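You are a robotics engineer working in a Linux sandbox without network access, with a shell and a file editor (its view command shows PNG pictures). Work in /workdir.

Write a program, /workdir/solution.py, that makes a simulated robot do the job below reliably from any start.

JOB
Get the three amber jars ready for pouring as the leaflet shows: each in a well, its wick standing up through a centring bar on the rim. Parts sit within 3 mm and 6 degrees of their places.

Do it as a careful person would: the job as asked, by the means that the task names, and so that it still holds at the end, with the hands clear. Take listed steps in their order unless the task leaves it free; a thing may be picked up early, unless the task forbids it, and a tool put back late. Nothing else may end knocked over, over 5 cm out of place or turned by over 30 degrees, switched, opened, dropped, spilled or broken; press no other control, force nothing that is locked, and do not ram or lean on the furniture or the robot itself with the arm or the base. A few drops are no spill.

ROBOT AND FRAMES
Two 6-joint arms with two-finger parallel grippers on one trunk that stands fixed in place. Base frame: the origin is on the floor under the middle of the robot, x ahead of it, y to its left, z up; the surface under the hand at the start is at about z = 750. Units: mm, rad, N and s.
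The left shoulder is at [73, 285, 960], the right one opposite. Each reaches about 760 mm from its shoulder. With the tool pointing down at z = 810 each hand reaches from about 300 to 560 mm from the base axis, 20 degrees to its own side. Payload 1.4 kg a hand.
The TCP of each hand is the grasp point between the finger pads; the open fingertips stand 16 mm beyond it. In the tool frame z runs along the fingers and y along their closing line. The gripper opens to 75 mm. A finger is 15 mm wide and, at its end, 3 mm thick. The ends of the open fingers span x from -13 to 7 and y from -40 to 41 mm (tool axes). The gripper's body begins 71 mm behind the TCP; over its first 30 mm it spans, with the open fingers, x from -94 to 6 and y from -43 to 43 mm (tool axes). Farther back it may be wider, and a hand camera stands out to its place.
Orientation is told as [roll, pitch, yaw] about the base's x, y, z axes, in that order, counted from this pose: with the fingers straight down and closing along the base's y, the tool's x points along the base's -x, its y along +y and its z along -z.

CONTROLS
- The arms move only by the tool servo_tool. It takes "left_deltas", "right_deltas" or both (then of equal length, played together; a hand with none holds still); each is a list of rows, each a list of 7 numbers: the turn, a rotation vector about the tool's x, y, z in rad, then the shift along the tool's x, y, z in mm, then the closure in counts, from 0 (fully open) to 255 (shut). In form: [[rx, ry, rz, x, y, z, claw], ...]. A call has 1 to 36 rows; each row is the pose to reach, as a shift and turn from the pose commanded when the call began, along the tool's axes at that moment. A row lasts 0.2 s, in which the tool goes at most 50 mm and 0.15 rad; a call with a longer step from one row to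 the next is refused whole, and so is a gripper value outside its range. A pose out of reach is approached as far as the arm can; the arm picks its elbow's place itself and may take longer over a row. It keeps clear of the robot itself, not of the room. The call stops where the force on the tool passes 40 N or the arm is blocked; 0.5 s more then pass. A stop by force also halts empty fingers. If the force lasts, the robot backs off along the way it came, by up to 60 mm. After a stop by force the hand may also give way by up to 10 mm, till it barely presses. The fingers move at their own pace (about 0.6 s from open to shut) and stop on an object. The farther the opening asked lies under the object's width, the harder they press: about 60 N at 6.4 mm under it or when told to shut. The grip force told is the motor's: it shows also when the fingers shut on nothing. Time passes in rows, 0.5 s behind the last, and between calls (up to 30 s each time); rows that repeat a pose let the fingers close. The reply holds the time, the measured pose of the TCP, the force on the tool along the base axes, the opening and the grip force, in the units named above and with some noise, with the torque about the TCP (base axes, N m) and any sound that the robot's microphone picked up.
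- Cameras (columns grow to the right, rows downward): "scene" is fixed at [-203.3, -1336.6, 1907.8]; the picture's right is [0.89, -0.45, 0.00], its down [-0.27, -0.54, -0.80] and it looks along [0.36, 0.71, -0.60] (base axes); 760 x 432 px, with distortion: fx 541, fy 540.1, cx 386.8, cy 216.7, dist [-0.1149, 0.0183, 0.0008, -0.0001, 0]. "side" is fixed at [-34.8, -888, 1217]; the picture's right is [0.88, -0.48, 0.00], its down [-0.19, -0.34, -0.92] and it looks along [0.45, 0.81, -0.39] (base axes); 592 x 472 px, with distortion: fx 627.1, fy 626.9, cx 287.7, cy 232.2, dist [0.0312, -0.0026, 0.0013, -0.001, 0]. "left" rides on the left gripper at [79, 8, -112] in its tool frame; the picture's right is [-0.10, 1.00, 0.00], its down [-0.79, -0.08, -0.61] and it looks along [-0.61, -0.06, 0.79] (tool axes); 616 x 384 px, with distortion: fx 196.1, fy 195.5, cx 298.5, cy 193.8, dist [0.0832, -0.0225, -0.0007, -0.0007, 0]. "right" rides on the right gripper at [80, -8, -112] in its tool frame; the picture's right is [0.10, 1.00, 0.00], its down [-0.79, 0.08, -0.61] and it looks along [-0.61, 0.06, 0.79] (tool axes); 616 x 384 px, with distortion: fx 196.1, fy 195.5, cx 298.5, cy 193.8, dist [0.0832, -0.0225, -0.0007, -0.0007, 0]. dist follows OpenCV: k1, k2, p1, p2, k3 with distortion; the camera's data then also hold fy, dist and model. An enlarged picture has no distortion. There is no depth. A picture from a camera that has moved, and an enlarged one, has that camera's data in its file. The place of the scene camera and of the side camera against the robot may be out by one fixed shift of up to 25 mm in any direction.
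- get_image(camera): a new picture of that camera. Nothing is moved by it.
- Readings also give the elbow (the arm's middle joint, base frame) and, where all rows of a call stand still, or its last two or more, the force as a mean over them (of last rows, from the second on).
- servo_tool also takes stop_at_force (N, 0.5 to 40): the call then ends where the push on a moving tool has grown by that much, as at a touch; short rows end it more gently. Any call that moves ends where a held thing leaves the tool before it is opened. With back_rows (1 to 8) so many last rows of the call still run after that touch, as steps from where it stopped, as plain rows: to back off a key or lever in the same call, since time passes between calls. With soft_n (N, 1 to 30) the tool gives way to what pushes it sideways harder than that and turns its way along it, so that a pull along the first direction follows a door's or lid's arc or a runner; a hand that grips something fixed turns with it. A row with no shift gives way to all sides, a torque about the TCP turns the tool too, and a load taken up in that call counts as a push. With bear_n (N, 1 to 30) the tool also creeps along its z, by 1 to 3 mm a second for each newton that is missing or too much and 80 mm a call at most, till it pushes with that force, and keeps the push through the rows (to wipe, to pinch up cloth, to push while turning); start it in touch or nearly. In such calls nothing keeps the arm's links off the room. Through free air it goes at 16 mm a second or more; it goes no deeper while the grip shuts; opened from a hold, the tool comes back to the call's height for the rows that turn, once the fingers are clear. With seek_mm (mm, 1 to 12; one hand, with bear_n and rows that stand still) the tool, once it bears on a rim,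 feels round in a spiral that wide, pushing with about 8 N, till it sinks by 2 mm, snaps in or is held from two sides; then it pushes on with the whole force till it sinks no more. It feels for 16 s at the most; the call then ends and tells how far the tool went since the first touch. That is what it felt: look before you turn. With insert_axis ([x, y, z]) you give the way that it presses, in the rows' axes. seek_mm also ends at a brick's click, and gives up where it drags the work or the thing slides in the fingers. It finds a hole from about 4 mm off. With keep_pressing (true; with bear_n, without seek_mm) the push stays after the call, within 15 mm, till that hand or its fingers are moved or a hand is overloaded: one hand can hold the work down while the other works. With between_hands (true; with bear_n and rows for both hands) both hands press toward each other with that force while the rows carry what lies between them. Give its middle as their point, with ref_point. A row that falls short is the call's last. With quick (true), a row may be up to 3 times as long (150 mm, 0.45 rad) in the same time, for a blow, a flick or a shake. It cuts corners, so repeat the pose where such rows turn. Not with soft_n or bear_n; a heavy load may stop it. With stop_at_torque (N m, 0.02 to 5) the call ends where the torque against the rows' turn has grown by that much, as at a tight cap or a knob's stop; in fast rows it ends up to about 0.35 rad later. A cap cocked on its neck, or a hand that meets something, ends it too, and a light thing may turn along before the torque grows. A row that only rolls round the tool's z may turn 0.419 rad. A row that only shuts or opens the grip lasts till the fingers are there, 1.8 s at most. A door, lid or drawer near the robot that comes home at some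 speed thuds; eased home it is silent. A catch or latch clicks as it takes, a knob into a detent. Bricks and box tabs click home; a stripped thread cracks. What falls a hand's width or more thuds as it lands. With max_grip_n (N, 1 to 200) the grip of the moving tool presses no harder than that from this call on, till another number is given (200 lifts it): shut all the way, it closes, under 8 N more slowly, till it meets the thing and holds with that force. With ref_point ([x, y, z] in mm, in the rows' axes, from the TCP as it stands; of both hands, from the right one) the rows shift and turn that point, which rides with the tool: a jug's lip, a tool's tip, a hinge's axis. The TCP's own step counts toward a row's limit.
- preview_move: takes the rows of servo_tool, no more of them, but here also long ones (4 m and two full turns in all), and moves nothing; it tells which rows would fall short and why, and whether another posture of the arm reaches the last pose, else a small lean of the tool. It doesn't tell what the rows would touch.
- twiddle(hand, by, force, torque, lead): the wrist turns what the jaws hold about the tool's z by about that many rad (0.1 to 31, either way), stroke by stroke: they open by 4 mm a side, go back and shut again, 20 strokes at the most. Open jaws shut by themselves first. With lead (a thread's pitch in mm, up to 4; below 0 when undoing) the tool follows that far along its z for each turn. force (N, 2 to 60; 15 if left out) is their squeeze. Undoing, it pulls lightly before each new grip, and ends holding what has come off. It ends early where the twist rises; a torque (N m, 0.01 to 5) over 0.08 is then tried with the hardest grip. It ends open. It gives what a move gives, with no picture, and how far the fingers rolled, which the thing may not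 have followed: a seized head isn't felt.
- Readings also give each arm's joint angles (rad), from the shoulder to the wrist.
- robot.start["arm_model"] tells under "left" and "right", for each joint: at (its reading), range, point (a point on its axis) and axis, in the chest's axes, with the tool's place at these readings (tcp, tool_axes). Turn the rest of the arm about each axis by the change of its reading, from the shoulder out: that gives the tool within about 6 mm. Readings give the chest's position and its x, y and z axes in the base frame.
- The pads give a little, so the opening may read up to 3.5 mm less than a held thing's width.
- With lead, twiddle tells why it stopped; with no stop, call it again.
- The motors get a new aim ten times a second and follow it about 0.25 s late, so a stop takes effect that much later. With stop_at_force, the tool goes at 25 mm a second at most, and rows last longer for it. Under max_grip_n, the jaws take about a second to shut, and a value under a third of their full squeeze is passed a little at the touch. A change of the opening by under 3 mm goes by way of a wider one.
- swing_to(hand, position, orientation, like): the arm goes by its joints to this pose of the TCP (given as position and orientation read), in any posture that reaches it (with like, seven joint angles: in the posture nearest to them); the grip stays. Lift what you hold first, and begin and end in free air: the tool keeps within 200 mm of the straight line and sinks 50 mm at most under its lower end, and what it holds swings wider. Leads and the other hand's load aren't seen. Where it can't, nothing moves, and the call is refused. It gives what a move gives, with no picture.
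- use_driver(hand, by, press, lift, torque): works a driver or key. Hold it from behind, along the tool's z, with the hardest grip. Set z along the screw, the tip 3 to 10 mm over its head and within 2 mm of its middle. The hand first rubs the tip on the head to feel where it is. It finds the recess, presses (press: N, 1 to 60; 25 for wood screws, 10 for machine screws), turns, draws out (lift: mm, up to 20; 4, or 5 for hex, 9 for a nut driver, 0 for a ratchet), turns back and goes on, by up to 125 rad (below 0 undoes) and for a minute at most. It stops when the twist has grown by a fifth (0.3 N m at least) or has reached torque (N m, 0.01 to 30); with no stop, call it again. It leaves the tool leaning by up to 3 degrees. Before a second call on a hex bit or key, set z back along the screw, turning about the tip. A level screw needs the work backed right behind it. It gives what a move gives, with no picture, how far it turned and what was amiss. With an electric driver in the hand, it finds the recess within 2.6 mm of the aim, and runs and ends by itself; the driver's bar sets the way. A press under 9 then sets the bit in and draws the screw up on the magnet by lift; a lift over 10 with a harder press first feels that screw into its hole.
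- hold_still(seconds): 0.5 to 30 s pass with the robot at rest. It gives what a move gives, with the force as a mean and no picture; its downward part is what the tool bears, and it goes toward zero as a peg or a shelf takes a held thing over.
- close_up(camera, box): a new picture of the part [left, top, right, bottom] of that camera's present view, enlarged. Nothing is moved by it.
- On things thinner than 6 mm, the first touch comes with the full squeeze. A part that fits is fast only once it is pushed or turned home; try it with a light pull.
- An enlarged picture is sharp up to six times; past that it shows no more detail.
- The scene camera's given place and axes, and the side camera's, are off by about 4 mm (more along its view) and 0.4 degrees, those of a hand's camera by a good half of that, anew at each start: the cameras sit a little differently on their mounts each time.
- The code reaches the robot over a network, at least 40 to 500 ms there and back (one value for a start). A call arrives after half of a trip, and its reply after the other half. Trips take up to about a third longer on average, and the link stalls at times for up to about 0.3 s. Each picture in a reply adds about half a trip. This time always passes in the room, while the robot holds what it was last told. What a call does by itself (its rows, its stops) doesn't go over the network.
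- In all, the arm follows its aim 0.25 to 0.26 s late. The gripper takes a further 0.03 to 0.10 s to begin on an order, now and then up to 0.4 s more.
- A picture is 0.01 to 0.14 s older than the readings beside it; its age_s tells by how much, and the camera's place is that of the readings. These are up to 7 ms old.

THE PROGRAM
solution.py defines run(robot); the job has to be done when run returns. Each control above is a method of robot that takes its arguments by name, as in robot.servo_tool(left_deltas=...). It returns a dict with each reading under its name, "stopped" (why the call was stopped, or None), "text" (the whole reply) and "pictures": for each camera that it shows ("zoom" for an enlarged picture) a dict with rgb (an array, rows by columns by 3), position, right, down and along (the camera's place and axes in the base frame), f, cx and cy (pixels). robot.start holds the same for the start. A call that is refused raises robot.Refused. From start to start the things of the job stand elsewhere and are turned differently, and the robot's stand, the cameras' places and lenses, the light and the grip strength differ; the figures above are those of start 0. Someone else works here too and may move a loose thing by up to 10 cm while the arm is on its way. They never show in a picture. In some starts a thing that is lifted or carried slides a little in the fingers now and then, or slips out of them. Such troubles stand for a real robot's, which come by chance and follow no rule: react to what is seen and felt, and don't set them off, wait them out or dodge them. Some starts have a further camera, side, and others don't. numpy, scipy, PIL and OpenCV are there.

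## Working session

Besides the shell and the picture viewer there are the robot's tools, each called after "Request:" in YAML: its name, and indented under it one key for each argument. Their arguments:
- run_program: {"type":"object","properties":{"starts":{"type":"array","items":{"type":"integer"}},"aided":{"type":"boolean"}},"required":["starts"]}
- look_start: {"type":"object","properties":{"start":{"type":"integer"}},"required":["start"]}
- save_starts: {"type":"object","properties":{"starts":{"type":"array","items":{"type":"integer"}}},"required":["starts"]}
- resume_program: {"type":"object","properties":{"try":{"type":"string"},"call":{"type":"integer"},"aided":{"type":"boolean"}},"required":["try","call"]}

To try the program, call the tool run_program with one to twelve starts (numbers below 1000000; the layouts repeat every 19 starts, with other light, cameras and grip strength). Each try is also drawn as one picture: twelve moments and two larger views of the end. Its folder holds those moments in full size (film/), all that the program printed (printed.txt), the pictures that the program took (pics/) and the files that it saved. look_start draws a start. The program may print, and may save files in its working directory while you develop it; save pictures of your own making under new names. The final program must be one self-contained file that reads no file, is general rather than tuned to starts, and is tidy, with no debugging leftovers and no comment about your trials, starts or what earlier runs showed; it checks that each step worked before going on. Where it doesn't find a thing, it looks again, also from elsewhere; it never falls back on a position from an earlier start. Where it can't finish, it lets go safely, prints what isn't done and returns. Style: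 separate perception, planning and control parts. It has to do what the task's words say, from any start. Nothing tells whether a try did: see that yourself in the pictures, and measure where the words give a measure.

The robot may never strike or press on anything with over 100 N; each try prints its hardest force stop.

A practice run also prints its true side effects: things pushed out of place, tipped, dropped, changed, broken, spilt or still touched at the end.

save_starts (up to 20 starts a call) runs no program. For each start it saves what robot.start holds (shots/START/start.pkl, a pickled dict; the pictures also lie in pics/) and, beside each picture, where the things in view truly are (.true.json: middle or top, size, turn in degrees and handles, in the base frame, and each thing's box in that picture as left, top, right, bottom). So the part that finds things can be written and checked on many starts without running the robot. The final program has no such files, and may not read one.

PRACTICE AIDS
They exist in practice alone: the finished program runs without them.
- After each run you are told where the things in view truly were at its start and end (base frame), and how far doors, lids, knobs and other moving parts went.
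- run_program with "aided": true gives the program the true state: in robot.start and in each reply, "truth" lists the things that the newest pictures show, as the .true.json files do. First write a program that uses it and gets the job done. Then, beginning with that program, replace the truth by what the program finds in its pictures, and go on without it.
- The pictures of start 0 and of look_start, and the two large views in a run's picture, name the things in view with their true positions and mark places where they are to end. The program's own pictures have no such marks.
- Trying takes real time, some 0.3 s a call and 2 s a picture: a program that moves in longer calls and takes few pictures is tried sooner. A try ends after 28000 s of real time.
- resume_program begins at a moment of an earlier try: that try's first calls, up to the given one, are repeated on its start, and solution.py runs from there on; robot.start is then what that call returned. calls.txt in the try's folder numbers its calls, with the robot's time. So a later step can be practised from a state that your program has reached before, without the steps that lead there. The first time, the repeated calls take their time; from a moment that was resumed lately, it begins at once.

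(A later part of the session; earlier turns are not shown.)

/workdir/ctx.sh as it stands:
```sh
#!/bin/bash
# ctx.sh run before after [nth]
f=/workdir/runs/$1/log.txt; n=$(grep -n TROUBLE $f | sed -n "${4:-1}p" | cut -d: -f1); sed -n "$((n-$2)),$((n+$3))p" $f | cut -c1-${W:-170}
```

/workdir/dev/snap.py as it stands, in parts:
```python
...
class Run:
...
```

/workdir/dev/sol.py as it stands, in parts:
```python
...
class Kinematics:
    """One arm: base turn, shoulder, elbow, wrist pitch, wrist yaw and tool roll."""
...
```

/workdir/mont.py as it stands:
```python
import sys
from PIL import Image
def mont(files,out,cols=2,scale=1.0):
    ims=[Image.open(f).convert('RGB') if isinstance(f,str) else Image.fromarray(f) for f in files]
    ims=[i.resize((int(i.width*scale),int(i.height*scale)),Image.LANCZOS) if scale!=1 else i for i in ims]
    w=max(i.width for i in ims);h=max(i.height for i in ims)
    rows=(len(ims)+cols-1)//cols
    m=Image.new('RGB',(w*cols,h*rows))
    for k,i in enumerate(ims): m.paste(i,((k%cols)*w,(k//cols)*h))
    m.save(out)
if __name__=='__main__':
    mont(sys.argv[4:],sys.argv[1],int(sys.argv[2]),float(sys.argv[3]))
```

Request:
run_program:
  starts: [38,39,40,41,42,43,44,45,46,47,48,49]
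  aided: true

```text
start 38: the program ran to its end; ended at 689 s after 264 calls; force stops 0; side effects: none; picture: runs/015_start38/film.png
truly, at the start (base frame, mm): amber votive jar middle [487.0, 158.0, 779.0], turned 60.0 degrees; waxed votive wick middle [298.0, -349.0, 797.0], turned -70.0 degrees; teal centring bar middle [288.0, -217.0, 756.0], turned 103.0 degrees; amber votive jar middle [324.0, 129.0, 779.0], turned 97.0 degrees; waxed votive wick middle [355.0, -329.0, 797.0], turned -70.0 degrees; teal centring bar middle [561.0, -119.0, 756.0], turned 56.0 degrees; amber votive jar middle [576.0, 215.0, 779.0], turned -39.0 degrees; waxed votive wick middle [411.0, -308.0, 797.0], turned -70.0 degrees; teal centring bar middle [461.0, -478.0, 756.0], turned -15.0 degrees; wick stand middle [355.0, -329.0, 755.0], turned -70.0 degrees; cooling plate middle [415.0, -100.0, 762.0], turned -90.0 degrees
truly, at the end (base frame, mm): amber votive jar middle [414.0, -12.0, 791.0], turned 40.0 degrees; waxed votive wick middle [416.0, -189.0, 810.0], turned -14.0 degrees; teal centring bar middle [414.0, -13.0, 820.0], turned 180.0 degrees; amber votive jar middle [416.0, -188.0, 791.0], turned 57.0 degrees; waxed votive wick middle [415.0, -101.0, 810.0], turned -34.0 degrees; teal centring bar middle [416.0, -188.0, 820.0], turned 0.0 degrees; amber votive jar middle [415.0, -100.0, 791.0], turned -79.0 degrees; waxed votive wick middle [414.0, -13.0, 810.0], turned -29.0 degrees; teal centring bar middle [415.0, -100.0, 820.0], turned 0.0 degrees; wick stand middle [355.0, -328.0, 755.0], turned -70.0 degrees; cooling plate middle [415.0, -100.0, 762.0], turned -90.0 degrees; green plastic wax scraper middle [150.0, -730.0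, 753.0], turned -85.0 degrees; blue dried flower middle [288.0, -754.0, 756.0], turned -161.0 degrees; blue dried flower middle [260.0, -755.0, 756.0], turned -150.0 degrees; blue dried flower middle [232.0, -755.0, 756.0], turned -132.0 degrees; yellow dried flower middle [402.0, -744.0, 756.0], turned -103.0 degrees
All jars are in place.
All wicks are in place.
All centring bars are in place.

start 39: the program ran to its end; ended at 621 s after 271 calls; force stops 0; side effects: none; picture: runs/015_start39/film.png
truly, at the start (base frame, mm): amber votive jar middle [415.0, 240.0, 779.0], turned -153.0 degrees; waxed votive wick middle [456.0, -312.0, 797.0], turned -78.0 degrees; teal centring bar middle [643.0, -124.0, 756.0], turned -24.0 degrees; amber votive jar middle [564.0, 276.0, 779.0], turned 87.0 degrees; waxed votive wick middle [514.0, -300.0, 797.0], turned -78.0 degrees; teal centring bar middle [391.0, -95.0, 756.0], turned 139.0 degrees; amber votive jar middle [625.0, 158.0, 779.0], turned 141.0 degrees; waxed votive wick middle [573.0, -287.0, 797.0], turned -78.0 degrees; teal centring bar middle [475.0, -221.0, 756.0], turned 169.0 degrees; green plastic wax scraper middle [250.0, -680.0, 753.0], turned -85.0 degrees; yellow sponge middle [160.0, -680.0, 763.0]; cooling plate middle [515.0, -50.0, 762.0], turned -90.0 degrees; blue dried flower middle [332.0, -705.0, 756.0], turned -132.0 degrees; cream jar candle middle [60.0, -665.0, 784.0], turned 180.0 degrees; blue dried flower middle [360.0, -705.0, 756.0], turned -150.0 degrees; blue dried flower middle [347.0, -720.0, 761.0], turned -172.0 degrees
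truly, at the end (base frame, mm): amber votive jar middle [515.0, 38.0, 791.0], turned -173.0 degrees; waxed votive wick middle [516.0, -138.0, 810.0], turned -51.0 degrees; teal centring bar middle [515.0, -49.0, 820.0], turned 0.0 degrees; amber votive jar middle [514.0, -49.0, 791.0], turned 47.0 degrees; waxed votive wick middle [514.0, -50.0, 810.0], turned -43.0 degrees; teal centring bar middle [515.0, 38.0, 820.0], turned 180.0 degrees; amber votive jar middle [516.0, -138.0, 791.0], turned 91.0 degrees; waxed votive wick middle [515.0, 39.0, 811.0], turned -32.0 degrees; teal centring bar middle [515.0, -139.0, 820.0], turned -179.0 degrees; wick stand middle [515.0, -298.0, 755.0], turned -78.0 degrees; green plastic wax scraper middle [250.0, -680.0, 753.0], turned -85.0 degrees; yellow sponge middle [160.0, -680.0, 763.0]; blue dried flower middle [332.0, -705.0, 756.0], turned -132.0 degrees; blue dried flower middle [360.0, -705.0, 756.0], turned -150.0 degrees; blue dried flower middle [388.0, -704.0, 756.0], turned -161.0 degrees; blue dried flower middle [347.0, -720.0, 761.0], turned -172.0 degrees
truly, parts that move: blue flower box lid turns from 0 (shut) to 115 (open) degrees: -0 at the start, -0 to -0 on the way, -0 at the end
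All jars are in place.
All wicks are in place.
All centring bars are in place.

start 40: the program ran to its end; ended at 540 s after 244 calls; force stops 0; side effects: none; picture: runs/015_start40/film.png
truly, at the start (base frame, mm): amber votive jar middle [504.0, 225.0, 779.0], turned -95.0 degrees; waxed votive wick middle [359.0, -318.0, 797.0], turned -78.0 degrees; teal centring bar middle [279.0, -31.0, 756.0], turned -5.0 degrees; amber votive jar middle [535.0, -20.0, 779.0], turned 52.0 degrees; waxed votive wick middle [417.0, -305.0, 797.0], turned -78.0 degrees; teal centring bar middle [431.0, -458.0, 756.0], turned -46.0 degrees; amber votive jar middle [350.0, 166.0, 779.0], turned -6.0 degrees; waxed votive wick middle [476.0, -293.0, 797.0], turned -78.0 degrees; teal centring bar middle [283.0, -345.0, 756.0], turned -96.0 degrees; cooling plate middle [415.0, -100.0, 762.0], turned -90.0 degrees; wick stand middle [417.0, -305.0, 755.0], turned -78.0 degrees; green plastic wax scraper middle [150.0, -730.0, 753.0], turned -85.0 degrees; blue dried flower middle [232.0, -755.0, 756.0], turned -132.0 degrees; blue dried flower middle [260.0, -755.0, 756.0], turned -150.0 degrees; blue dried flower middle [288.0, -754.0, 756.0], turned -161.0 degrees; blue dried flower middle [247.0, -770.0, 761.0], turned -172.0 degrees
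truly, at the end (base frame, mm): amber votive jar middle [414.0, -99.0, 791.0], turned -131.0 degrees; waxed votive wick middle [415.0, -99.0, 810.0], turned -42.0 degrees; teal centring bar middle [416.0, -189.0, 820.0], turned 0.0 degrees; amber votive jar middle [416.0, -188.0, 791.0], turned 39.0 degrees; waxed votive wick middle [417.0, -189.0, 810.0], turned -55.0 degrees; teal centring bar middle [416.0, -11.0, 820.0], turned 0.0 degrees; amber votive jar middle [415.0, -11.0, 791.0], turned -26.0 degrees; waxed votive wick middle [415.0, -12.0, 810.0], turned -32.0 degrees; teal centring bar middle [415.0, -100.0, 820.0], turned 0.0 degrees; wick stand middle [417.0, -305.0, 755.0], turned -78.0 degrees; cooling plate middle [415.0, -100.0, 762.0], turned -90.0 degrees; green plastic wax scraper middle [150.0, -730.0, 753.0], turned -85.0 degrees; blue dried flower middle [288.0, -754.0, 756.0], turned -161.0 degrees; blue dried flower middle [260.0, -755.0, 756.0], turned -150.0 degrees; blue dried flower middle [232.0, -755.0, 756.0], turned -132.0 degrees; yellow dried flower middle [402.0, -744.0, 756.0], turned -103.0 degrees
truly, parts that move: yellow flower box lid turns from 0 (shut) to 115 (open) degrees: -0 at the start, -0 to -0 on the way, -0 at the end
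All jars are in place.
All wicks are in place.
All centring bars are in place.

start 41: the program ran to its end; ended at 579 s after 249 calls; force stops 0; side effects: none; picture: runs/015_start41/film.png
truly, at the start (base frame, mm): amber votive jar middle [566.0, 238.0, 779.0], turned -130.0 degrees; waxed votive wick middle [408.0, -344.0, 797.0], turned -68.0 degrees; teal centring bar middle [600.0, -322.0, 756.0], turned -139.0 degrees; amber votive jar middle [627.0, -155.0, 779.0], turned -89.0 degrees; waxed votive wick middle [464.0, -322.0, 797.0], turned -68.0 degrees; teal centring bar middle [390.0, -108.0, 756.0], turned -111.0 degrees; amber votive jar middle [408.0, 117.0, 779.0], turned -161.0 degrees; waxed votive wick middle [520.0, -299.0, 797.0], turned -68.0 degrees; teal centring bar middle [674.0, -245.0, 756.0], turned 81.0 degrees; green plastic wax scraper middle [250.0, -730.0, 753.0], turned -85.0 degrees; yellow sponge middle [160.0, -730.0, 763.0]; cooling plate middle [515.0, -100.0, 762.0], turned -90.0 degrees; blue dried flower middle [332.0, -755.0, 756.0], turned -132.0 degrees; blue dried flower middle [360.0, -755.0, 756.0], turned -150.0 degrees; wick stand middle [464.0, -322.0, 755.0], turned -68.0 degrees; blue dried flower middle [347.0, -770.0, 761.0], turned -172.0 degrees
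truly, at the end (base frame, mm): amber votive jar middle [514.0, -12.0, 791.0], turned -151.0 degrees; waxed votive wick middle [515.0, -187.0, 811.0], turned -54.0 degrees; teal centring bar middle [515.0, -100.0, 820.0], turned -180.0 degrees; amber votive jar middle [515.0, -100.0, 791.0], turned -59.0 degrees; waxed votive wick middle [515.0, -100.0, 810.0], turned -44.0 degrees; teal centring bar middle [514.0, -187.0, 820.0], turned 180.0 degrees; amber votive jar middle [514.0, -187.0, 791.0], turned 160.0 degrees; waxed votive wick middle [514.0, -13.0, 810.0], turned -41.0 degrees; teal centring bar middle [514.0, -13.0, 820.0], turned -1.0 degrees; wick stand middle [464.0, -321.0, 755.0], turned -68.0 degrees; green plastic wax scraper middle [250.0, -730.0, 753.0], turned -85.0 degrees; yellow sponge middle [160.0, -730.0, 763.0]; cooling plate middle [515.0, -100.0, 762.0], turned -90.0 degrees; blue dried flower middle [332.0, -755.0, 756.0], turned -132.0 degrees; blue dried flower middle [360.0, -755.0, 756.0], turned -150.0 degrees; blue dried flower middle [388.0, -754.0, 756.0], turned -161.0 degrees
All jars are in place.
All wicks are in place.
All centring bars are in place.

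start 42: the program ran to its end; ended at 715 s after 270 calls; force stops 0; side effects: none; picture: runs/015_start42/film.png
truly, at the start (base frame, mm): amber votive jar middle [321.0, 234.0, 779.0], turned 53.0 degrees; waxed votive wick middle [406.0, -225.0, 797.0], turned -93.0 degrees; teal centring bar middle [317.0, -68.0, 756.0], turned -122.0 degrees; amber votive jar middle [355.0, 142.0, 779.0], turned -88.0 degrees; waxed votive wick middle [466.0, -229.0, 797.0], turned -93.0 degrees; teal centring bar middle [387.0, -29.0, 756.0], turned -97.0 degrees; amber votive jar middle [468.0, 264.0, 779.0], turned 59.0 degrees; waxed votive wick middle [526.0, -232.0, 797.0], turned -93.0 degrees; teal centring bar middle [480.0, -401.0, 756.0], turned -38.0 degrees; cooling plate middle [465.0, -50.0, 762.0], turned -90.0 degrees; green plastic wax scraper middle [200.0, -680.0, 753.0], turned -85.0 degrees; blue dried flower middle [282.0, -705.0, 756.0], turned -132.0 degrees; yellow sponge middle [110.0, -680.0, 763.0]; blue dried flower middle [310.0, -705.0, 756.0], turned -150.0 degrees; blue dried flower middle [297.0, -720.0, 761.0], turned -172.0 degrees; blue dried flower middle [338.0, -704.0, 756.0], turned -161.0 degrees
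truly, at the end (base frame, mm): amber votive jar middle [464.0, 38.0, 791.0], turned 44.0 degrees; waxed votive wick middle [464.0, -138.0, 810.0], turned -88.0 degrees; teal centring bar middle [465.0, -51.0, 820.0], turned 180.0 degrees; amber votive jar middle [464.0, -138.0, 791.0], turned -118.0 degrees; waxed votive wick middle [466.0, -51.0, 810.0], turned -79.0 degrees; teal centring bar middle [463.0, 38.0, 820.0], turned -1.0 degrees; amber votive jar middle [464.0, -51.0, 791.0], turned 17.0 degrees; waxed votive wick middle [465.0, 38.0, 810.0], turned -68.0 degrees; teal centring bar middle [464.0, -138.0, 820.0], turned 0.0 degrees; wick stand middle [466.0, -229.0, 755.0], turned -93.0 degrees; green plastic wax scraper middle [200.0, -680.0, 753.0], turned -85.0 degrees; blue dried flower middle [282.0, -705.0, 756.0], turned -132.0 degrees; blue dried flower middle [310.0, -705.0, 756.0], turned -150.0 degrees; blue dried flower middle [338.0, -704.0, 756.0], turned -161.0 degrees; blue dried flower middle [297.0, -720.0, 761.0], turned -172.0 degrees; blue dried flower middle [326.0, -720.0, 761.0], turned -163.0 degrees
All jars are in place.
All wicks are in place.
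All centring bars are in place.

start 43: the program ran to its end; ended at 666 s after 253 calls; force stops 0; side effects: none; picture: runs/015_start43/film.png
truly, at the start (base frame, mm): amber votive jar middle [595.0, 8.0, 779.0], turned -88.0 degrees; waxed votive wick middle [398.0, -243.0, 797.0], turned -90.0 degrees; teal centring bar middle [445.0, -428.0, 756.0], turned 39.0 degrees; amber votive jar middle [571.0, 203.0, 779.0], turned 14.0 degrees; waxed votive wick middle [458.0, -243.0, 797.0], turned -90.0 degrees; teal centring bar middle [525.0, -347.0, 756.0], turned 104.0 degrees; amber votive jar middle [371.0, 174.0, 779.0], turned -99.0 degrees; waxed votive wick middle [518.0, -244.0, 797.0], turned -90.0 degrees; teal centring bar middle [361.0, -126.0, 756.0], turned -66.0 degrees; wick stand middle [458.0, -243.0, 755.0], turned -90.0 degrees; cooling plate middle [465.0, -50.0, 762.0], turned -90.0 degrees
truly, at the end (base frame, mm): amber votive jar middle [465.0, -138.0, 791.0], turned -118.0 degrees; waxed votive wick middle [464.0, -51.0, 810.0], turned -77.0 degrees; teal centring bar middle [464.0, -49.0, 820.0], turned 0.0 degrees; amber votive jar middle [464.0, -49.0, 791.0], turned -26.0 degrees; waxed votive wick middle [465.0, -138.0, 810.0], turned -87.0 degrees; teal centring bar middle [465.0, -138.0, 820.0], turned -180.0 degrees; amber votive jar middle [465.0, 38.0, 791.0], turned -110.0 degrees; waxed votive wick middle [465.0, 38.0, 810.0], turned -68.0 degrees; teal centring bar middle [465.0, 37.0, 820.0], turned 0.0 degrees; wick stand middle [458.0, -243.0, 755.0], turned -90.0 degrees; green plastic wax scraper middle [200.0, -680.0, 753.0], turned -85.0 degrees; blue dried flower middle [282.0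, -705.0, 756.0], turned -132.0 degrees; blue dried flower middle [310.0, -705.0, 756.0], turned -150.0 degrees; blue dried flower middle [338.0, -704.0, 756.0], turned -161.0 degrees; blue dried flower middle [297.0, -720.0, 761.0], turned -172.0 degrees; blue dried flower middle [326.0, -720.0, 761.0], turned -163.0 degrees
All jars are in place.
All wicks are in place.
All centring bars are in place.

start 44: the program ran to its end; ended at 658 s after 263 calls; force stops 0; side effects: none; picture: runs/015_start44/film.png
truly, at the start (base frame, mm): amber votive jar middle [387.0, 205.0, 779.0], turned -46.0 degrees; waxed votive wick middle [483.0, -254.0, 797.0], turned -91.0 degrees; teal centring bar middle [616.0, -160.0, 756.0], turned 42.0 degrees; amber votive jar middle [541.0, 174.0, 779.0], turned 43.0 degrees; waxed votive wick middle [543.0, -255.0, 797.0], turned -91.0 degrees; teal centring bar middle [329.0, -322.0, 756.0], turned 91.0 degrees; amber votive jar middle [351.0, 314.0, 779.0], turned 47.0 degrees; waxed votive wick middle [603.0, -256.0, 797.0], turned -91.0 degrees; teal centring bar middle [436.0, -384.0, 756.0], turned -166.0 degrees; cooling plate middle [465.0, -50.0, 762.0], turned -90.0 degrees; green plastic wax scraper middle [200.0, -680.0, 753.0], turned -85.0 degrees; blue dried flower middle [282.0, -705.0, 756.0], turned -132.0 degrees; yellow sponge middle [110.0, -680.0, 763.0]; blue dried flower middle [310.0, -705.0, 756.0], turned -150.0 degrees; blue dried flower middle [297.0, -720.0, 761.0], turned -172.0 degrees; blue dried flower middle [338.0, -704.0, 756.0], turned -161.0 degrees
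truly, at the end (base frame, mm): amber votive jar middle [465.0, -138.0, 791.0], turned -86.0 degrees; waxed votive wick middle [466.0, -138.0, 810.0], turned -86.0 degrees; teal centring bar middle [465.0, 37.0, 820.0], turned 0.0 degrees; amber votive jar middle [465.0, -50.0, 791.0], turned 23.0 degrees; waxed votive wick middle [465.0, -51.0, 811.0], turned -78.0 degrees; teal centring bar middle [465.0, -138.0, 820.0], turned 180.0 degrees; amber votive jar middle [465.0, 38.0, 791.0], turned 6.0 degrees; waxed votive wick middle [466.0, 37.0, 810.0], turned -67.0 degrees; teal centring bar middle [464.0, -51.0, 820.0], turned 180.0 degrees; wick stand middle [543.0, -255.0, 755.0], turned -91.0 degrees; green plastic wax scraper middle [200.0, -680.0, 753.0], turned -85.0 degrees; blue dried flower middle [282.0, -705.0, 756.0], turned -132.0 degrees; blue dried flower middle [310.0, -705.0, 756.0], turned -150.0 degrees; blue dried flower middle [338.0, -704.0, 756.0], turned -161.0 degrees; blue dried flower middle [297.0, -720.0, 761.0], turned -172.0 degrees; blue dried flower middle [326.0, -720.0, 761.0], turned -163.0 degrees
truly, parts that move: blue flower box lid turns from 0 (shut) to 115 (open) degrees: -0 at the start, -0 to -0 on the way, -0 at the end
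All jars are in place.
All wicks are in place.
All centring bars are in place.

start 45: the program ran to its end; ended at 544 s after 248 calls; force stops 0; side effects: none; picture: runs/015_start45/film.png
truly, at the start (base frame, mm): amber votive jar middle [571.0, 191.0, 779.0], turned -146.0 degrees; waxed votive wick middle [344.0, -247.0, 797.0], turned -90.0 degrees; teal centring bar middle [235.0, -138.0, 756.0], turned 138.0 degrees; amber votive jar middle [413.0, 143.0, 779.0], turned -41.0 degrees; waxed votive wick middle [404.0, -247.0, 797.0], turned -90.0 degrees; teal centring bar middle [527.0, -144.0, 756.0], turned -105.0 degrees; amber votive jar middle [375.0, 271.0, 779.0], turned -47.0 degrees; waxed votive wick middle [464.0, -248.0, 797.0], turned -90.0 degrees; teal centring bar middle [260.0, -273.0, 756.0], turned 54.0 degrees; blue dried flower middle [238.0, -704.0, 756.0], turned -161.0 degrees; cooling plate middle [365.0, -50.0, 762.0], turned -90.0 degrees; blue dried flower middle [210.0, -705.0, 756.0], turned -150.0 degrees; blue dried flower middle [182.0, -705.0, 756.0], turned -132.0 degrees; blue dried flower middle [226.0, -720.0, 761.0], turned -163.0 degrees; blue dried flower middle [197.0, -720.0, 761.0], turned -172.0 degrees; yellow dried flower middle [352.0, -694.0, 756.0], turned -103.0 degrees
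truly, at the end (base frame, mm): amber votive jar middle [366.0, -138.0, 791.0], turned 164.0 degrees; waxed votive wick middle [366.0, -138.0, 810.0], turned -80.0 degrees; teal centring bar middle [365.0, 38.0, 820.0], turned -180.0 degrees; amber votive jar middle [365.0, -51.0, 791.0], turned -71.0 degrees; waxed votive wick middle [365.0, -52.0, 810.0], turned -67.0 degrees; teal centring bar middle [365.0, -52.0, 820.0], turned 180.0 degrees; amber votive jar middle [365.0, 39.0, 791.0], turned -87.0 degrees; waxed votive wick middle [365.0, 37.0, 810.0], turned -56.0 degrees; teal centring bar middle [366.0, -139.0, 820.0], turned 0.0 degrees; wick stand middle [405.0, -247.0, 755.0], turned -91.0 degrees; yellow dried flower middle [352.0, -694.0, 756.0], turned -103.0 degrees; blue dried flower middle [238.0, -704.0, 756.0], turned -161.0 degrees; yellow dried flower middle [380.0, -695.0, 756.0], turned -138.0 degrees; blue dried flower middle [210.0, -705.0, 756.0], turned -150.0 degrees; yellow dried flower middle [367.0, -709.0, 761.0], turned -170.0 degrees; blue dried flower middle [182.0, -705.0, 756.0], turned -132.0 degrees
All jars are in place.
All wicks are in place.
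All centring bars are in place.

start 46: the program ran to its end; ended at 536 s after 259 calls; force stops 0; side effects: none; picture: runs/015_start46/film.png
truly, at the start (base frame, mm): amber votive jar middle [294.0, 407.0, 779.0], turned 103.0 degrees; waxed votive wick middle [578.0, 58.0, 797.0], turned -33.0 degrees; teal centring bar middle [677.0, -54.0, 756.0], turned -12.0 degrees; amber votive jar middle [359.0, 502.0, 779.0], turned 172.0 degrees; waxed votive wick middle [610.0, 109.0, 797.0], turned -33.0 degrees; teal centring bar middle [546.0, 322.0, 756.0], turned 36.0 degrees; amber votive jar middle [537.0, 413.0, 779.0], turned -127.0 degrees; waxed votive wick middle [642.0, 160.0, 797.0], turned -33.0 degrees; teal centring bar middle [371.0, 127.0, 756.0], turned -8.0 degrees; cooling plate middle [470.0, 258.0, 762.0], turned -45.0 degrees; pink jar candle middle [527.0, -576.0, 784.0], turned -135.0 degrees; cream jar candle middle [583.0, -499.0, 784.0], turned -135.0 degrees; wick stand middle [610.0, 109.0, 755.0], turned -33.0 degrees; yellow sponge middle [665.0, -438.0, 763.0]; empty candle jar middle [647.0, -576.0, 784.0], turned -135.0 degrees
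truly, at the end (base frame, mm): amber votive jar middle [407.0, 319.0, 791.0], turned 58.0 degrees; waxed votive wick middle [469.0, 259.0, 810.0], turned -23.0 degrees; teal centring bar middle [532.0, 195.0, 820.0], turned 45.0 degrees; amber votive jar middle [470.0, 258.0, 791.0], turned 137.0 degrees; waxed votive wick middle [407.0, 319.0, 810.0], turned -9.0 degrees; teal centring bar middle [407.0, 320.0, 820.0], turned 45.0 degrees; amber votive jar middle [532.0, 196.0, 791.0], turned -157.0 degrees; waxed votive wick middle [533.0, 195.0, 810.0], turned -35.0 degrees; teal centring bar middle [469.0, 257.0, 820.0], turned 45.0 degrees; cooling plate middle [470.0, 258.0, 762.0], turned -45.0 degrees; pink jar candle middle [527.0, -576.0, 784.0], turned -135.0 degrees; cream jar candle middle [583.0, -499.0, 784.0], turned -135.0 degrees; wick stand middle [611.0, 109.0, 755.0], turned -32.0 degrees; yellow sponge middle [665.0, -438.0, 763.0]
All jars are in place.
All wicks are in place.
All centring bars are in place.

start 47: the program ran to its end; ended at 634 s after 272 calls; force stops 0; side effects: none; picture: runs/015_start47/film.png
truly, at the start (base frame, mm): amber votive jar middle [611.0, 48.0, 779.0], turned 128.0 degrees; waxed votive wick middle [432.0, -324.0, 797.0], turned -64.0 degrees; teal centring bar middle [335.0, -333.0, 756.0], turned -4.0 degrees; amber votive jar middle [636.0, -66.0, 779.0], turned 172.0 degrees; waxed votive wick middle [485.0, -297.0, 797.0], turned -64.0 degrees; teal centring bar middle [348.0, -101.0, 756.0], turned -177.0 degrees; amber votive jar middle [447.0, 209.0, 779.0], turned -59.0 degrees; waxed votive wick middle [539.0, -271.0, 797.0], turned -64.0 degrees; teal centring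 bar middle [338.0, -250.0, 756.0], turned 130.0 degrees; cooling plate middle [465.0, -50.0, 762.0], turned -90.0 degrees; wick stand middle [485.0, -297.0, 755.0], turned -64.0 degrees
truly, at the end (base frame, mm): amber votive jar middle [464.0, -139.0, 791.0], turned 143.0 degrees; waxed votive wick middle [464.0, -139.0, 810.0], turned -45.0 degrees; teal centring bar middle [464.0, -139.0, 820.0], turned 0.0 degrees; amber votive jar middle [465.0, -49.0, 791.0], turned -178.0 degrees; waxed votive wick middle [465.0, -50.0, 810.0], turned -37.0 degrees; teal centring bar middle [465.0, -49.0, 820.0], turned -180.0 degrees; amber votive jar middle [464.0, 39.0, 791.0], turned -79.0 degrees; waxed votive wick middle [463.0, 38.0, 810.0], turned -29.0 degrees; teal centring bar middle [464.0, 38.0, 820.0], turned 180.0 degrees; wick stand middle [486.0, -296.0, 755.0], turned -64.0 degrees; green plastic wax scraper middle [200.0, -680.0, 753.0], turned -85.0 degrees; blue dried flower middle [282.0, -705.0, 756.0], turned -132.0 degrees; blue dried flower middle [310.0, -705.0, 756.0], turned -150.0 degrees; blue dried flower middle [338.0, -704.0, 756.0], turned -161.0 degrees; blue dried flower middle [297.0, -720.0, 761.0], turned -172.0 degrees; blue dried flower middle [326.0, -720.0, 761.0], turned -163.0 degrees
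Taking stock again: something holds the left hand back.
All jars are in place.
All wicks are in place.
All centring bars are in place.

start 48: the program ran to its end; ended at 633 s after 270 calls; force stops 0; side effects: none; picture: runs/015_start48/film.png
truly, at the start (base frame, mm): amber votive jar middle [394.0, 129.0, 779.0], turned 35.0 degrees; waxed votive wick middle [396.0, -351.0, 797.0], turned -60.0 degrees; teal centring bar middle [306.0, -54.0, 756.0], turned -121.0 degrees; amber votive jar middle [556.0, 197.0, 779.0], turned -10.0 degrees; waxed votive wick middle [448.0, -321.0, 797.0], turned -60.0 degrees; teal centring bar middle [287.0, -448.0, 756.0], turned -33.0 degrees; amber votive jar middle [458.0, 280.0, 779.0], turned -103.0 degrees; waxed votive wick middle [500.0, -291.0, 797.0], turned -60.0 degrees; teal centring bar middle [323.0, -185.0, 756.0], turned -135.0 degrees; cooling plate middle [415.0, -100.0, 762.0], turned -90.0 degrees; wick stand middle [448.0, -321.0, 755.0], turned -60.0 degrees; leaflet middle [650.0, -117.0, 883.0], turned -90.0 degrees
truly, at the end (base frame, mm): amber votive jar middle [415.0, -188.0, 791.0], turned -9.0 degrees; waxed votive wick middle [415.0, -188.0, 810.0], turned -34.0 degrees; teal centring bar middle [414.0, -12.0, 820.0], turned -180.0 degrees; amber votive jar middle [415.0, -100.0, 791.0], turned -50.0 degrees; waxed votive wick middle [414.0, -13.0, 810.0], turned -24.0 degrees; teal centring bar middle [415.0, -100.0, 820.0], turned 0.0 degrees; amber votive jar middle [414.0, -12.0, 791.0], turned -143.0 degrees; waxed votive wick middle [415.0, -100.0, 810.0], turned -33.0 degrees; teal centring bar middle [415.0, -188.0, 820.0], turned 180.0 degrees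; wick stand middle [449.0, -321.0, 755.0], turned -60.0 degrees; cooling plate middle [415.0, -100.0, 762.0], turned -90.0 degrees; green plastic wax scraper middle [150.0, -730.0, 753.0], turned -85.0 degrees; blue dried flower middle [288.0, -754.0, 756.0], turned -161.0 degrees; blue dried flower middle [260.0, -755.0, 756.0], turned -150.0 degrees; blue dried flower middle [232.0, -755.0, 756.0], turned -132.0 degrees; yellow dried flower middle [402.0, -744.0, 756.0], turned -103.0 degrees
All jars are in place.
All wicks are in place.
All centring bars are in place.

start 49: the program ran to its end; ended at 524 s after 243 calls; force stops 0; side effects: none; picture: runs/015_start49/film.png
truly, at the start (base frame, mm): amber votive jar middle [563.0, 28.0, 779.0], turned 87.0 degrees; waxed votive wick middle [510.0, -274.0, 797.0], turned -92.0 degrees; teal centring bar middle [348.0, 0.0, 756.0], turned 0.0 degrees; amber votive jar middle [543.0, 135.0, 779.0], turned -164.0 degrees; waxed votive wick middle [570.0, -277.0, 797.0], turned -92.0 degrees; teal centring bar middle [383.0, -276.0, 756.0], turned -137.0 degrees; amber votive jar middle [397.0, 237.0, 779.0], turned -92.0 degrees; waxed votive wick middle [630.0, -279.0, 797.0], turned -92.0 degrees; teal centring bar middle [354.0, -190.0, 756.0], turned 1.0 degrees; cooling plate middle [465.0, -50.0, 762.0], turned -90.0 degrees; green plastic wax scraper middle [200.0, -680.0, 753.0], turned -85.0 degrees; blue dried flower middle [282.0, -705.0, 756.0], turned -132.0 degrees; yellow sponge middle [110.0, -680.0, 763.0]; blue dried flower middle [310.0, -705.0, 756.0], turned -150.0 degrees; blue dried flower middle [297.0, -720.0, 761.0], turned -172.0 degrees; blue flower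 box lid middle [308.0, -750.0, 792.0], turned to -0.0 degrees (shut 0.0, open 115.0)
truly, at the end (base frame, mm): amber votive jar middle [465.0, -137.0, 791.0], turned 68.0 degrees; waxed votive wick middle [465.0, -51.0, 810.0], turned -78.0 degrees; teal centring bar middle [464.0, 38.0, 820.0], turned 0.0 degrees; amber votive jar middle [466.0, -50.0, 791.0], turned 166.0 degrees; waxed votive wick middle [465.0, -137.0, 810.0], turned -88.0 degrees; teal centring bar middle [464.0, -137.0, 820.0], turned -180.0 degrees; amber votive jar middle [464.0, 39.0, 791.0], turned -112.0 degrees; waxed votive wick middle [465.0, 38.0, 811.0], turned -68.0 degrees; teal centring bar middle [465.0, -50.0, 820.0], turned 0.0 degrees; green plastic wax scraper middle [200.0, -680.0, 753.0], turned -85.0 degrees; blue dried flower middle [282.0, -705.0, 756.0], turned -132.0 degrees; blue dried flower middle [310.0, -705.0, 756.0], turned -150.0 degrees; blue dried flower middle [338.0, -704.0, 756.0], turned -161.0 degrees; blue dried flower middle [297.0, -720.0, 761.0], turned -172.0 degrees; wick stand middle [571.0, -276.0, 755.0], turned -92.0 degrees; blue dried flower middle [326.0, -720.0, 761.0], turned -163.0 degrees
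truly, parts that move: blue flower box lid turns from 0 (shut) to 115 (open) degrees: -0 at the start, -0 to -0 on the way, -0 at the end
All jars are in place.
All wicks are in place.
All centring bars are in place.
```

```bash
cd /workdir; W=190 ./ctx.sh 015_start47 22 14; for d in runs/015_*; do echo $d $(grep -c PICK $d/log.txt) $(grep -c 'PUT ' $d/log.txt) $(grep 'JOB _inspect ->' $d/log.txt | tail -1 | cut -c24-) $(tail -1 $d/log.txt | cut -c10-35); done
```

```text
 40   83     lift 50 went (-0.6,1.3,51.2)
 41         pic19 f559 plate:95e5 jar0:96 jar2:100e4
 41   83   PLACED jar0 0.19 (0.6,-0.1,0.0,0.0,0.1,-0.0) est(465.7,39.7,790.9) true[465.0, 39.0, 791.0] tilt 0 z[762.0, 820.0] yaw -79.0
 41   83 PICK jar2 left (612.2,48.9,750.1) tilt 0 cost 1.2 lean 40 q [ 0.4  1.   1.2  0.2  1.5 -0.2] open 75 
 44         pic20 f196 plate:100e2 stand:100e4 jar1:81/81 jar2:90
 45         pic21 f548 jar1:78/78e5 jar2:81/85
 46   92     slide (1.7,-0.1,-19.3) miss (-2.7,0.1,-1.0) q [ 3 -8 19 -9  3  0]
 47   95     slide (2.7,-0.1,-24.0) miss (-2.1,-0.0,-2.1) q [ 1 -1  9 -3  0  0]
 48         pic22 f551 jar1:77/77e5 jar2:86/85
 49   97     slide (1.8,-0.5,-4.1) miss (2.9,-2.2,6.3) q [ 1 -8 -2 -8 -2 -1]
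 50   99     shut 51.4
 51  102     lift 22 went (1.4,-0.6,24.5)
 52         pic23 f555 jar1:83/82~2.7 jar2:84/84
 52  102   held (-2.7,1.4,-4.1) est(612.2,48.7,802.8) true[611.0, 47.0, 802.0] tilt 0 z[773.0, 832.0] yaw 128.0
 52  102 PLACE jar2 on plate (-88.0,0.0,12.0)
 54         pic24 f196 plate:98e3~3.8 stand:100e6 jar1:86/87 bar0:97 bar1:92
 55         pic25 f442 plate:98e2 stand:100e6 jar2?:59/58 wick0:95e5 wick1:100e3
 56  112     slide (-2.9,-2.1,-7.4) miss (0.0,-1.3,1.1) q [  1   5 -16  13   0   0]
 58  123     settle (-0.0,1.3,-8.1) miss (-0.3,-0.2,-2.6) q [  1  10 -12  10   0   1]
 59         pic26 f555 plate:77/77e2~1.8 stand:100e4 jar2:66/67 wick0:96e4 wick1:100e1 wick2:100e1
 60  126     slide (0.4,-1.0,-16.0) miss (1.4,-2.0,3.8) q [ 0 -5  0 -8  0  1]
 61         pic27 f555 plate:93e2~1.1 stand:98e4 jar2:67/67e4 wick0:93e4 wick2:100e1
 63  138 TROUBLE something holds the left hand back
 64  142     lift 65 went (0.3,-0.1,68.5)
 64  142 PLACE jar2 on plate (-88.0,0.0,12.0)
 66         pic28 f196 plate:100e4 stand:100 jar1:85/86
 67         pic29 f440 plate:100e3 stand:100e6 jar1:84/85 jar2:83/83 wick1:100e5 wick2:100e5
 68  149     slide (-0.5,0.2,-7.8) miss (1.3,-2.3,3.9) q [ 1 -1 -8 -1  2  0]
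 69  155     settle (-1.3,2.3,-10.9) miss (-0.6,-0.6,-5.2) q [ 2 10  0 -7  3  2]
 70         pic30 f555 plate:86/88e2~1.6 stand:100e4 jar1:79/79e6 jar2:62/79 wick2:100e3
 72  167     settle (2.2,1.2,6.2) miss (-0.0,-0.1,-0.1) q [ 1  0  1 -1  3  3]
 73         pic31 f551 plate:87/87e2 stand:100e4 jar1:79/78e6 jar2:79/79 wick2:100e3
 74  171     slide (-0.2,-0.1,-19.6) miss (1.7,-0.8,3.2) q [-1 -4 -2 -3  1 -2]
 75         pic32 f551 plate:92e3 stand:98e4 jar1:74/74e6 jar2:80/85e4 wick2:100e2
 76  177     settle (-1.5,1.2,17.1) miss (0.9,0.2,0.1) q [ -1  -3   8 -10   0  -3]
 77         pic33 f551 plate:93e2 stand:100e4 jar1:76/77e6 jar2:79/79 wick2:100e3
 78  181     slide (-0.3,0.3,-19.8) miss (-0.2,-0.8,3.6) q [ 1 -7  1  1  0  0]
runs/015_start38 9 0 > True jar0:0.4 jar1:0.3 jar2:0.2 bar0:0.2 bar1:0.5 bar2:0.1 wick0:0.3 wick1:0.4 wick2:0.4 END cpu 73 pictures 109 {'
runs/015_start39 10 2 > True jar0:0.3 jar1:0.5 jar2:0.3 bar0:0.3 bar1:0.3 bar2:0.2 wick0:0.4 wick1:0.3 wick2:0.3 END cpu 66 pictures 107 {'
runs/015_start40 9 0 > True jar0:0.5 jar1:0.5 jar2:0.5 bar0:0.2 bar1:0.3 bar2:0.3 wick0:0.3 wick1:0.3 wick2:0.7 END cpu 61 pictures 101 {'
runs/015_start41 9 0 > True jar0:0.3 jar1:0.4 jar2:0.2 bar0:0.2 bar1:0.2 bar2:0.2 wick0:0.4 wick1:0.2 wick2:0.3 END cpu 63 pictures 101 {'
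runs/015_start42 9 0 > True jar0:0.4 jar1:0.1 jar2:0.2 bar0:0.2 bar1:0.2 bar2:0.2 wick0:0.1 wick1:0.4 wick2:0.3 END cpu 67 pictures 107 {'
runs/015_start43 9 0 > True jar0:0.4 jar1:0.4 jar2:0.4 bar0:0.2 bar1:0.2 bar2:0.4 wick0:0.6 wick1:0.3 wick2:0.3 END cpu 65 pictures 103 {'
runs/015_start44 9 0 > True jar0:0.4 jar1:0.3 jar2:0.2 bar0:0.4 bar1:0.4 bar2:0.3 wick0:0.2 wick1:0.4 wick2:0.4 END cpu 63 pictures 110 {'
runs/015_start45 9 0 > True jar0:0.4 jar1:0.4 jar2:0.5 bar0:0.2 bar1:0.3 bar2:0.2 wick0:0.1 wick1:0.5 wick2:0.5 END cpu 61 pictures 100 {'
runs/015_start46 10 2 > True jar0:0.3 jar1:0.2 jar2:0.2 bar0:0.2 bar1:0.3 bar2:0.3 wick0:0.2 wick1:0.2 wick2:0.2 END cpu 66 pictures 106 {'
runs/015_start47 9 0 > True jar0:0.3 jar1:0.4 jar2:0.4 bar0:0.2 bar1:0.3 bar2:0.3 wick0:0.6 wick1:0.4 wick2:0.6 END cpu 65 pictures 108 {'
runs/015_start48 9 0 > True jar0:0.3 jar1:0.3 jar2:0.2 bar0:0.2 bar1:0.1 bar2:0.1 wick0:0.3 wick1:0.6 wick2:0.2 END cpu 70 pictures 106 {'
runs/015_start49 9 0 > True jar0:0.4 jar1:0.3 jar2:0.4 bar0:0.3 bar1:0.2 bar2:0.3 wick0:0.5 wick1:0.1 wick2:0.4 END cpu 60 pictures 100 {'
```

View /workdir/runs/015_start47/film.png

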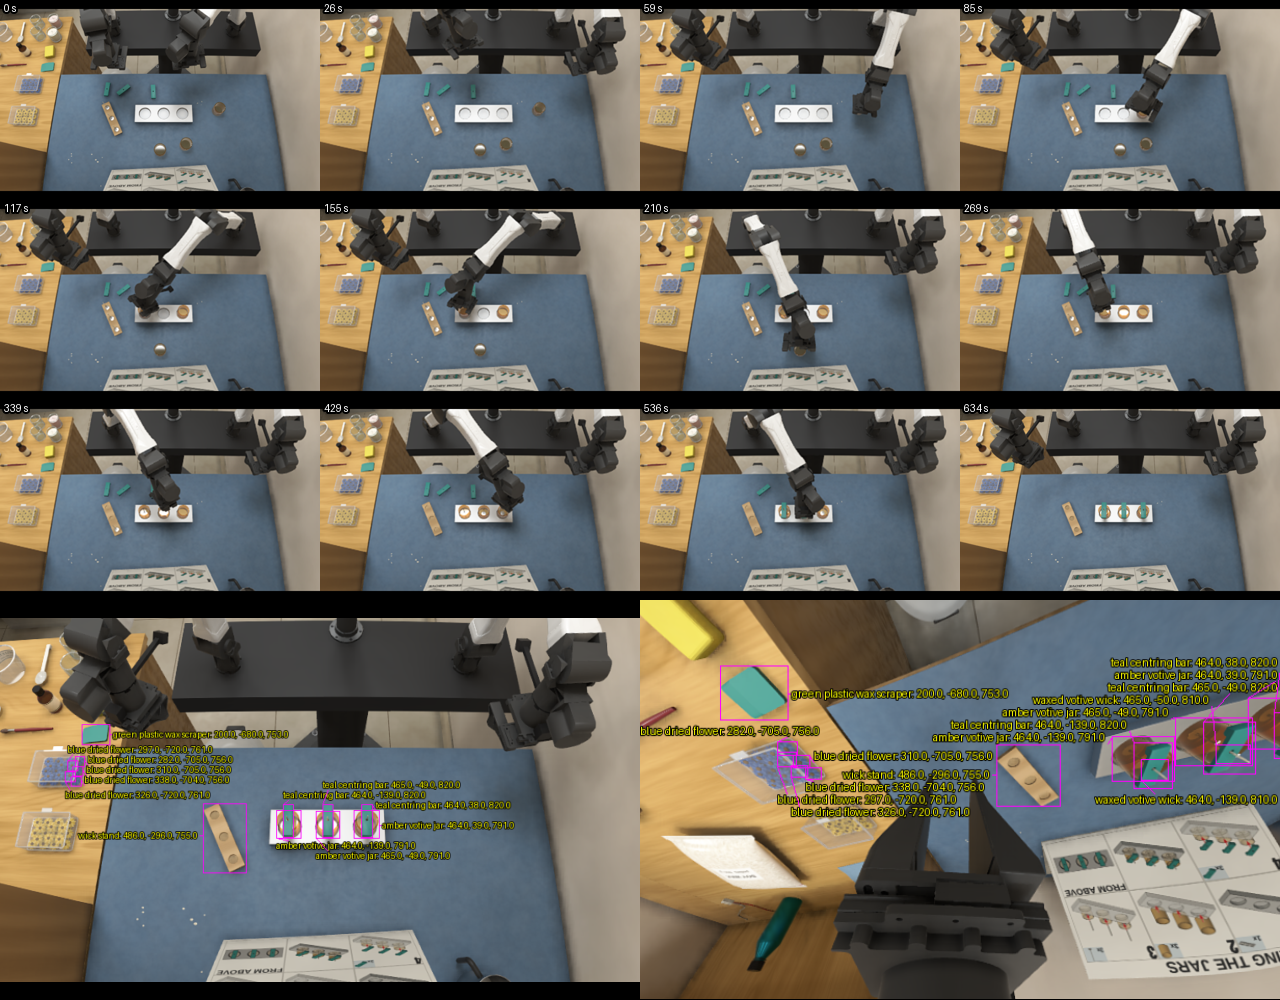

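```bash
cd /workdir/dev && cat > t11.py <<'EOF'
from snap import *
r=Run(sys.argv[1]);side=sys.argv[2];K=Kinematics(side,r.start)
for i in range(int(sys.argv[3]),int(sys.argv[4])):
    n,k,q=r.calls[i-1]
    if n=='servo_tool':
        rows=np.array(k[side+'_deltas']);print(i,len(rows),'last',rows[-1,3:6],'pos',q[side+'_position'],'F',q[side+'_contact_force'],'open',q[side+'_opening'],'q',q[side+'_joint angles'])
EOF
python t11.py 015_start47 left 56 84; sed -n '/^ 78 /,/PLACED/p' ../runs/015_start47/log.txt | cut -c1-150; cd ..; python mont.py /tmp/a.png 2 1 runs/015_start47/ov02[5-7].jpg runs/015_start47/ov030.jpg
```

```text
56 5 last [ 5.7 -1.6  6.3] pos [464.9, -144.8, 840.8] F [1.6, -2.5, -0.7] open 51.4 q [0.831, 0.923, 0.0, 1.171, 0.314, 1.536, -0.115]
57 24 last [ 4.7 -0.4  5.2] pos [466.7, -144.6, 834.9] F [0.5, -1.7, -0.9] open 51.4 q [0.829, 0.927, 0.0, 1.194, 0.274, 1.538, -0.117]
58 24 last [ 1.2 -0.4  0.1] pos [464.7, -143.8, 830.0] F [1.7, -2.5, -1.0] open 51.4 q [0.829, 0.939, 0.0, 1.185, 0.29, 1.536, -0.113]
60 11 last [11.8 -0.8 14.5] pos [466.4, -146.0, 817.1] F [3.0, -2.8, 1.4] open 51.4 q [0.831, 0.956, 0.0, 1.216, 0.22, 1.536, -0.113]
62 25 last [-13.8   0.9 -15. ] pos [466.1, -143.6, 836.2] F [-2.3, 2.4, -0.2] open 51.4 q [0.827, 0.929, 0.0, 1.183, 0.293, 1.532, -0.117]
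63 24 last [ 0.8 -0.6  0.6] pos [464.1, -143.8, 823.6] F [-1.5, 0.8, -2.0] open 51.4 q [0.831, 0.942, 0.0, 1.208, 0.257, 1.536, -0.112]
64 14 last [-40.3   3.2 -44.4] pos [463.7, -143.1, 892.3] F [1.4, -1.8, -0.6] open 51.4 q [0.831, 0.855, 0.0, 1.093, 0.45, 1.536, -0.113]
65 17 last [30.4 -3.3 30.6] pos [462.8, -144.0, 848.1] F [-2.3, 3.4, -1.5] open 51.4 q [0.902, 0.974, 0.0, 1.033, 0.475, 1.913, 0.36]
68 5 last [ 6.6 -0.6  7. ] pos [463.5, -146.2, 844.1] F [2.5, -3.3, -1.0] open 51.4 q [0.904, 0.981, 0.0, 1.038, 0.454, 1.913, 0.36]
69 25 last [ 4.7 -0.2  5.2] pos [461.7, -144.7, 827.9] F [0.4, 1.6, -2.2] open 51.2 q [0.906, 1.002, 0.0, 1.058, 0.428, 1.915, 0.363]
71 24 last [-0.9  0.5  0.1] pos [461.5, -143.4, 828.8] F [-0.1, 0.3, -1.6] open 51.2 q [0.901, 1.005, 0.0, 1.042, 0.452, 1.904, 0.361]
72 24 last [-1.8  0.1 -1. ] pos [463.1, -144.1, 833.6] F [-0.7, 1.0, -1.3] open 51.2 q [0.901, 1.004, 0.0, 1.028, 0.464, 1.908, 0.363]
74 12 last [15.  -0.9 16. ] pos [464.9, -145.1, 817.0] F [2.4, -3.3, 0.3] open 51.2 q [0.899, 1.028, 0.0, 1.054, 0.403, 1.908, 0.36]
76 25 last [-13.3   0.8 -15.2] pos [464.0, -143.8, 834.0] F [0.7, -1.4, -0.4] open 51.2 q [0.899, 1.002, 0.0, 1.031, 0.457, 1.906, 0.36]
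78 12 last [13.1 -0.5 15.1] pos [463.2, -144.9, 817.5] F [1.4, -1.7, -2.2] open 51.2 q [0.901, 1.025, 0.0, 1.056, 0.41, 1.908, 0.363]
80 2 last [ 0. -0. -0.] pos [464.2, -146.8, 818.4] F [0.1, -0.6, 0.6] open 70.2 q [0.902, 1.025, 0.0, 1.056, 0.4, 1.908, 0.363]
81 16 last [-33.2   0.7 -39.7] pos [464.3, -145.8, 871.3] F [-2.7, 2.7, -0.4] open 70.2 q [0.901, 0.96, 0.0, 0.969, 0.546, 1.906, 0.361]
83 36 last [ 174.2  364.6 -313.3] pos [296.6, 321.8, 989.5] F [-0.3, -0.1, -2.3] open 70.2 q [-0.091, 0.04, 0.0, 1.749, 1.358, 1.571, -0.005]
 78  181     slide (-0.3,0.3,-19.8) miss (-0.2,-0.8,3.6) q [ 1 -7  1  1  0  0]
 79         pic34 f551 plate:92e3 stand:98e4 jar1:75/75e6 jar2:82/86e4 wick2:100e2
 81  187     lift 50 went (0.6,0.3,52.8)
 82         pic35 f518 plate:100e2 stand:100e5 jar1:72/72e5 jar2:94 wick1:100e2 wick2:100e1
 82  187   PLACED jar2 0.21 (-0.6,-0.1,0.1,-0.0,0.1,-0.0) est(465.7,-137.4,791.0) true[464.0, -139.0, 791.0] tilt 0 z[762.0, 820.0] yaw 143.0
```

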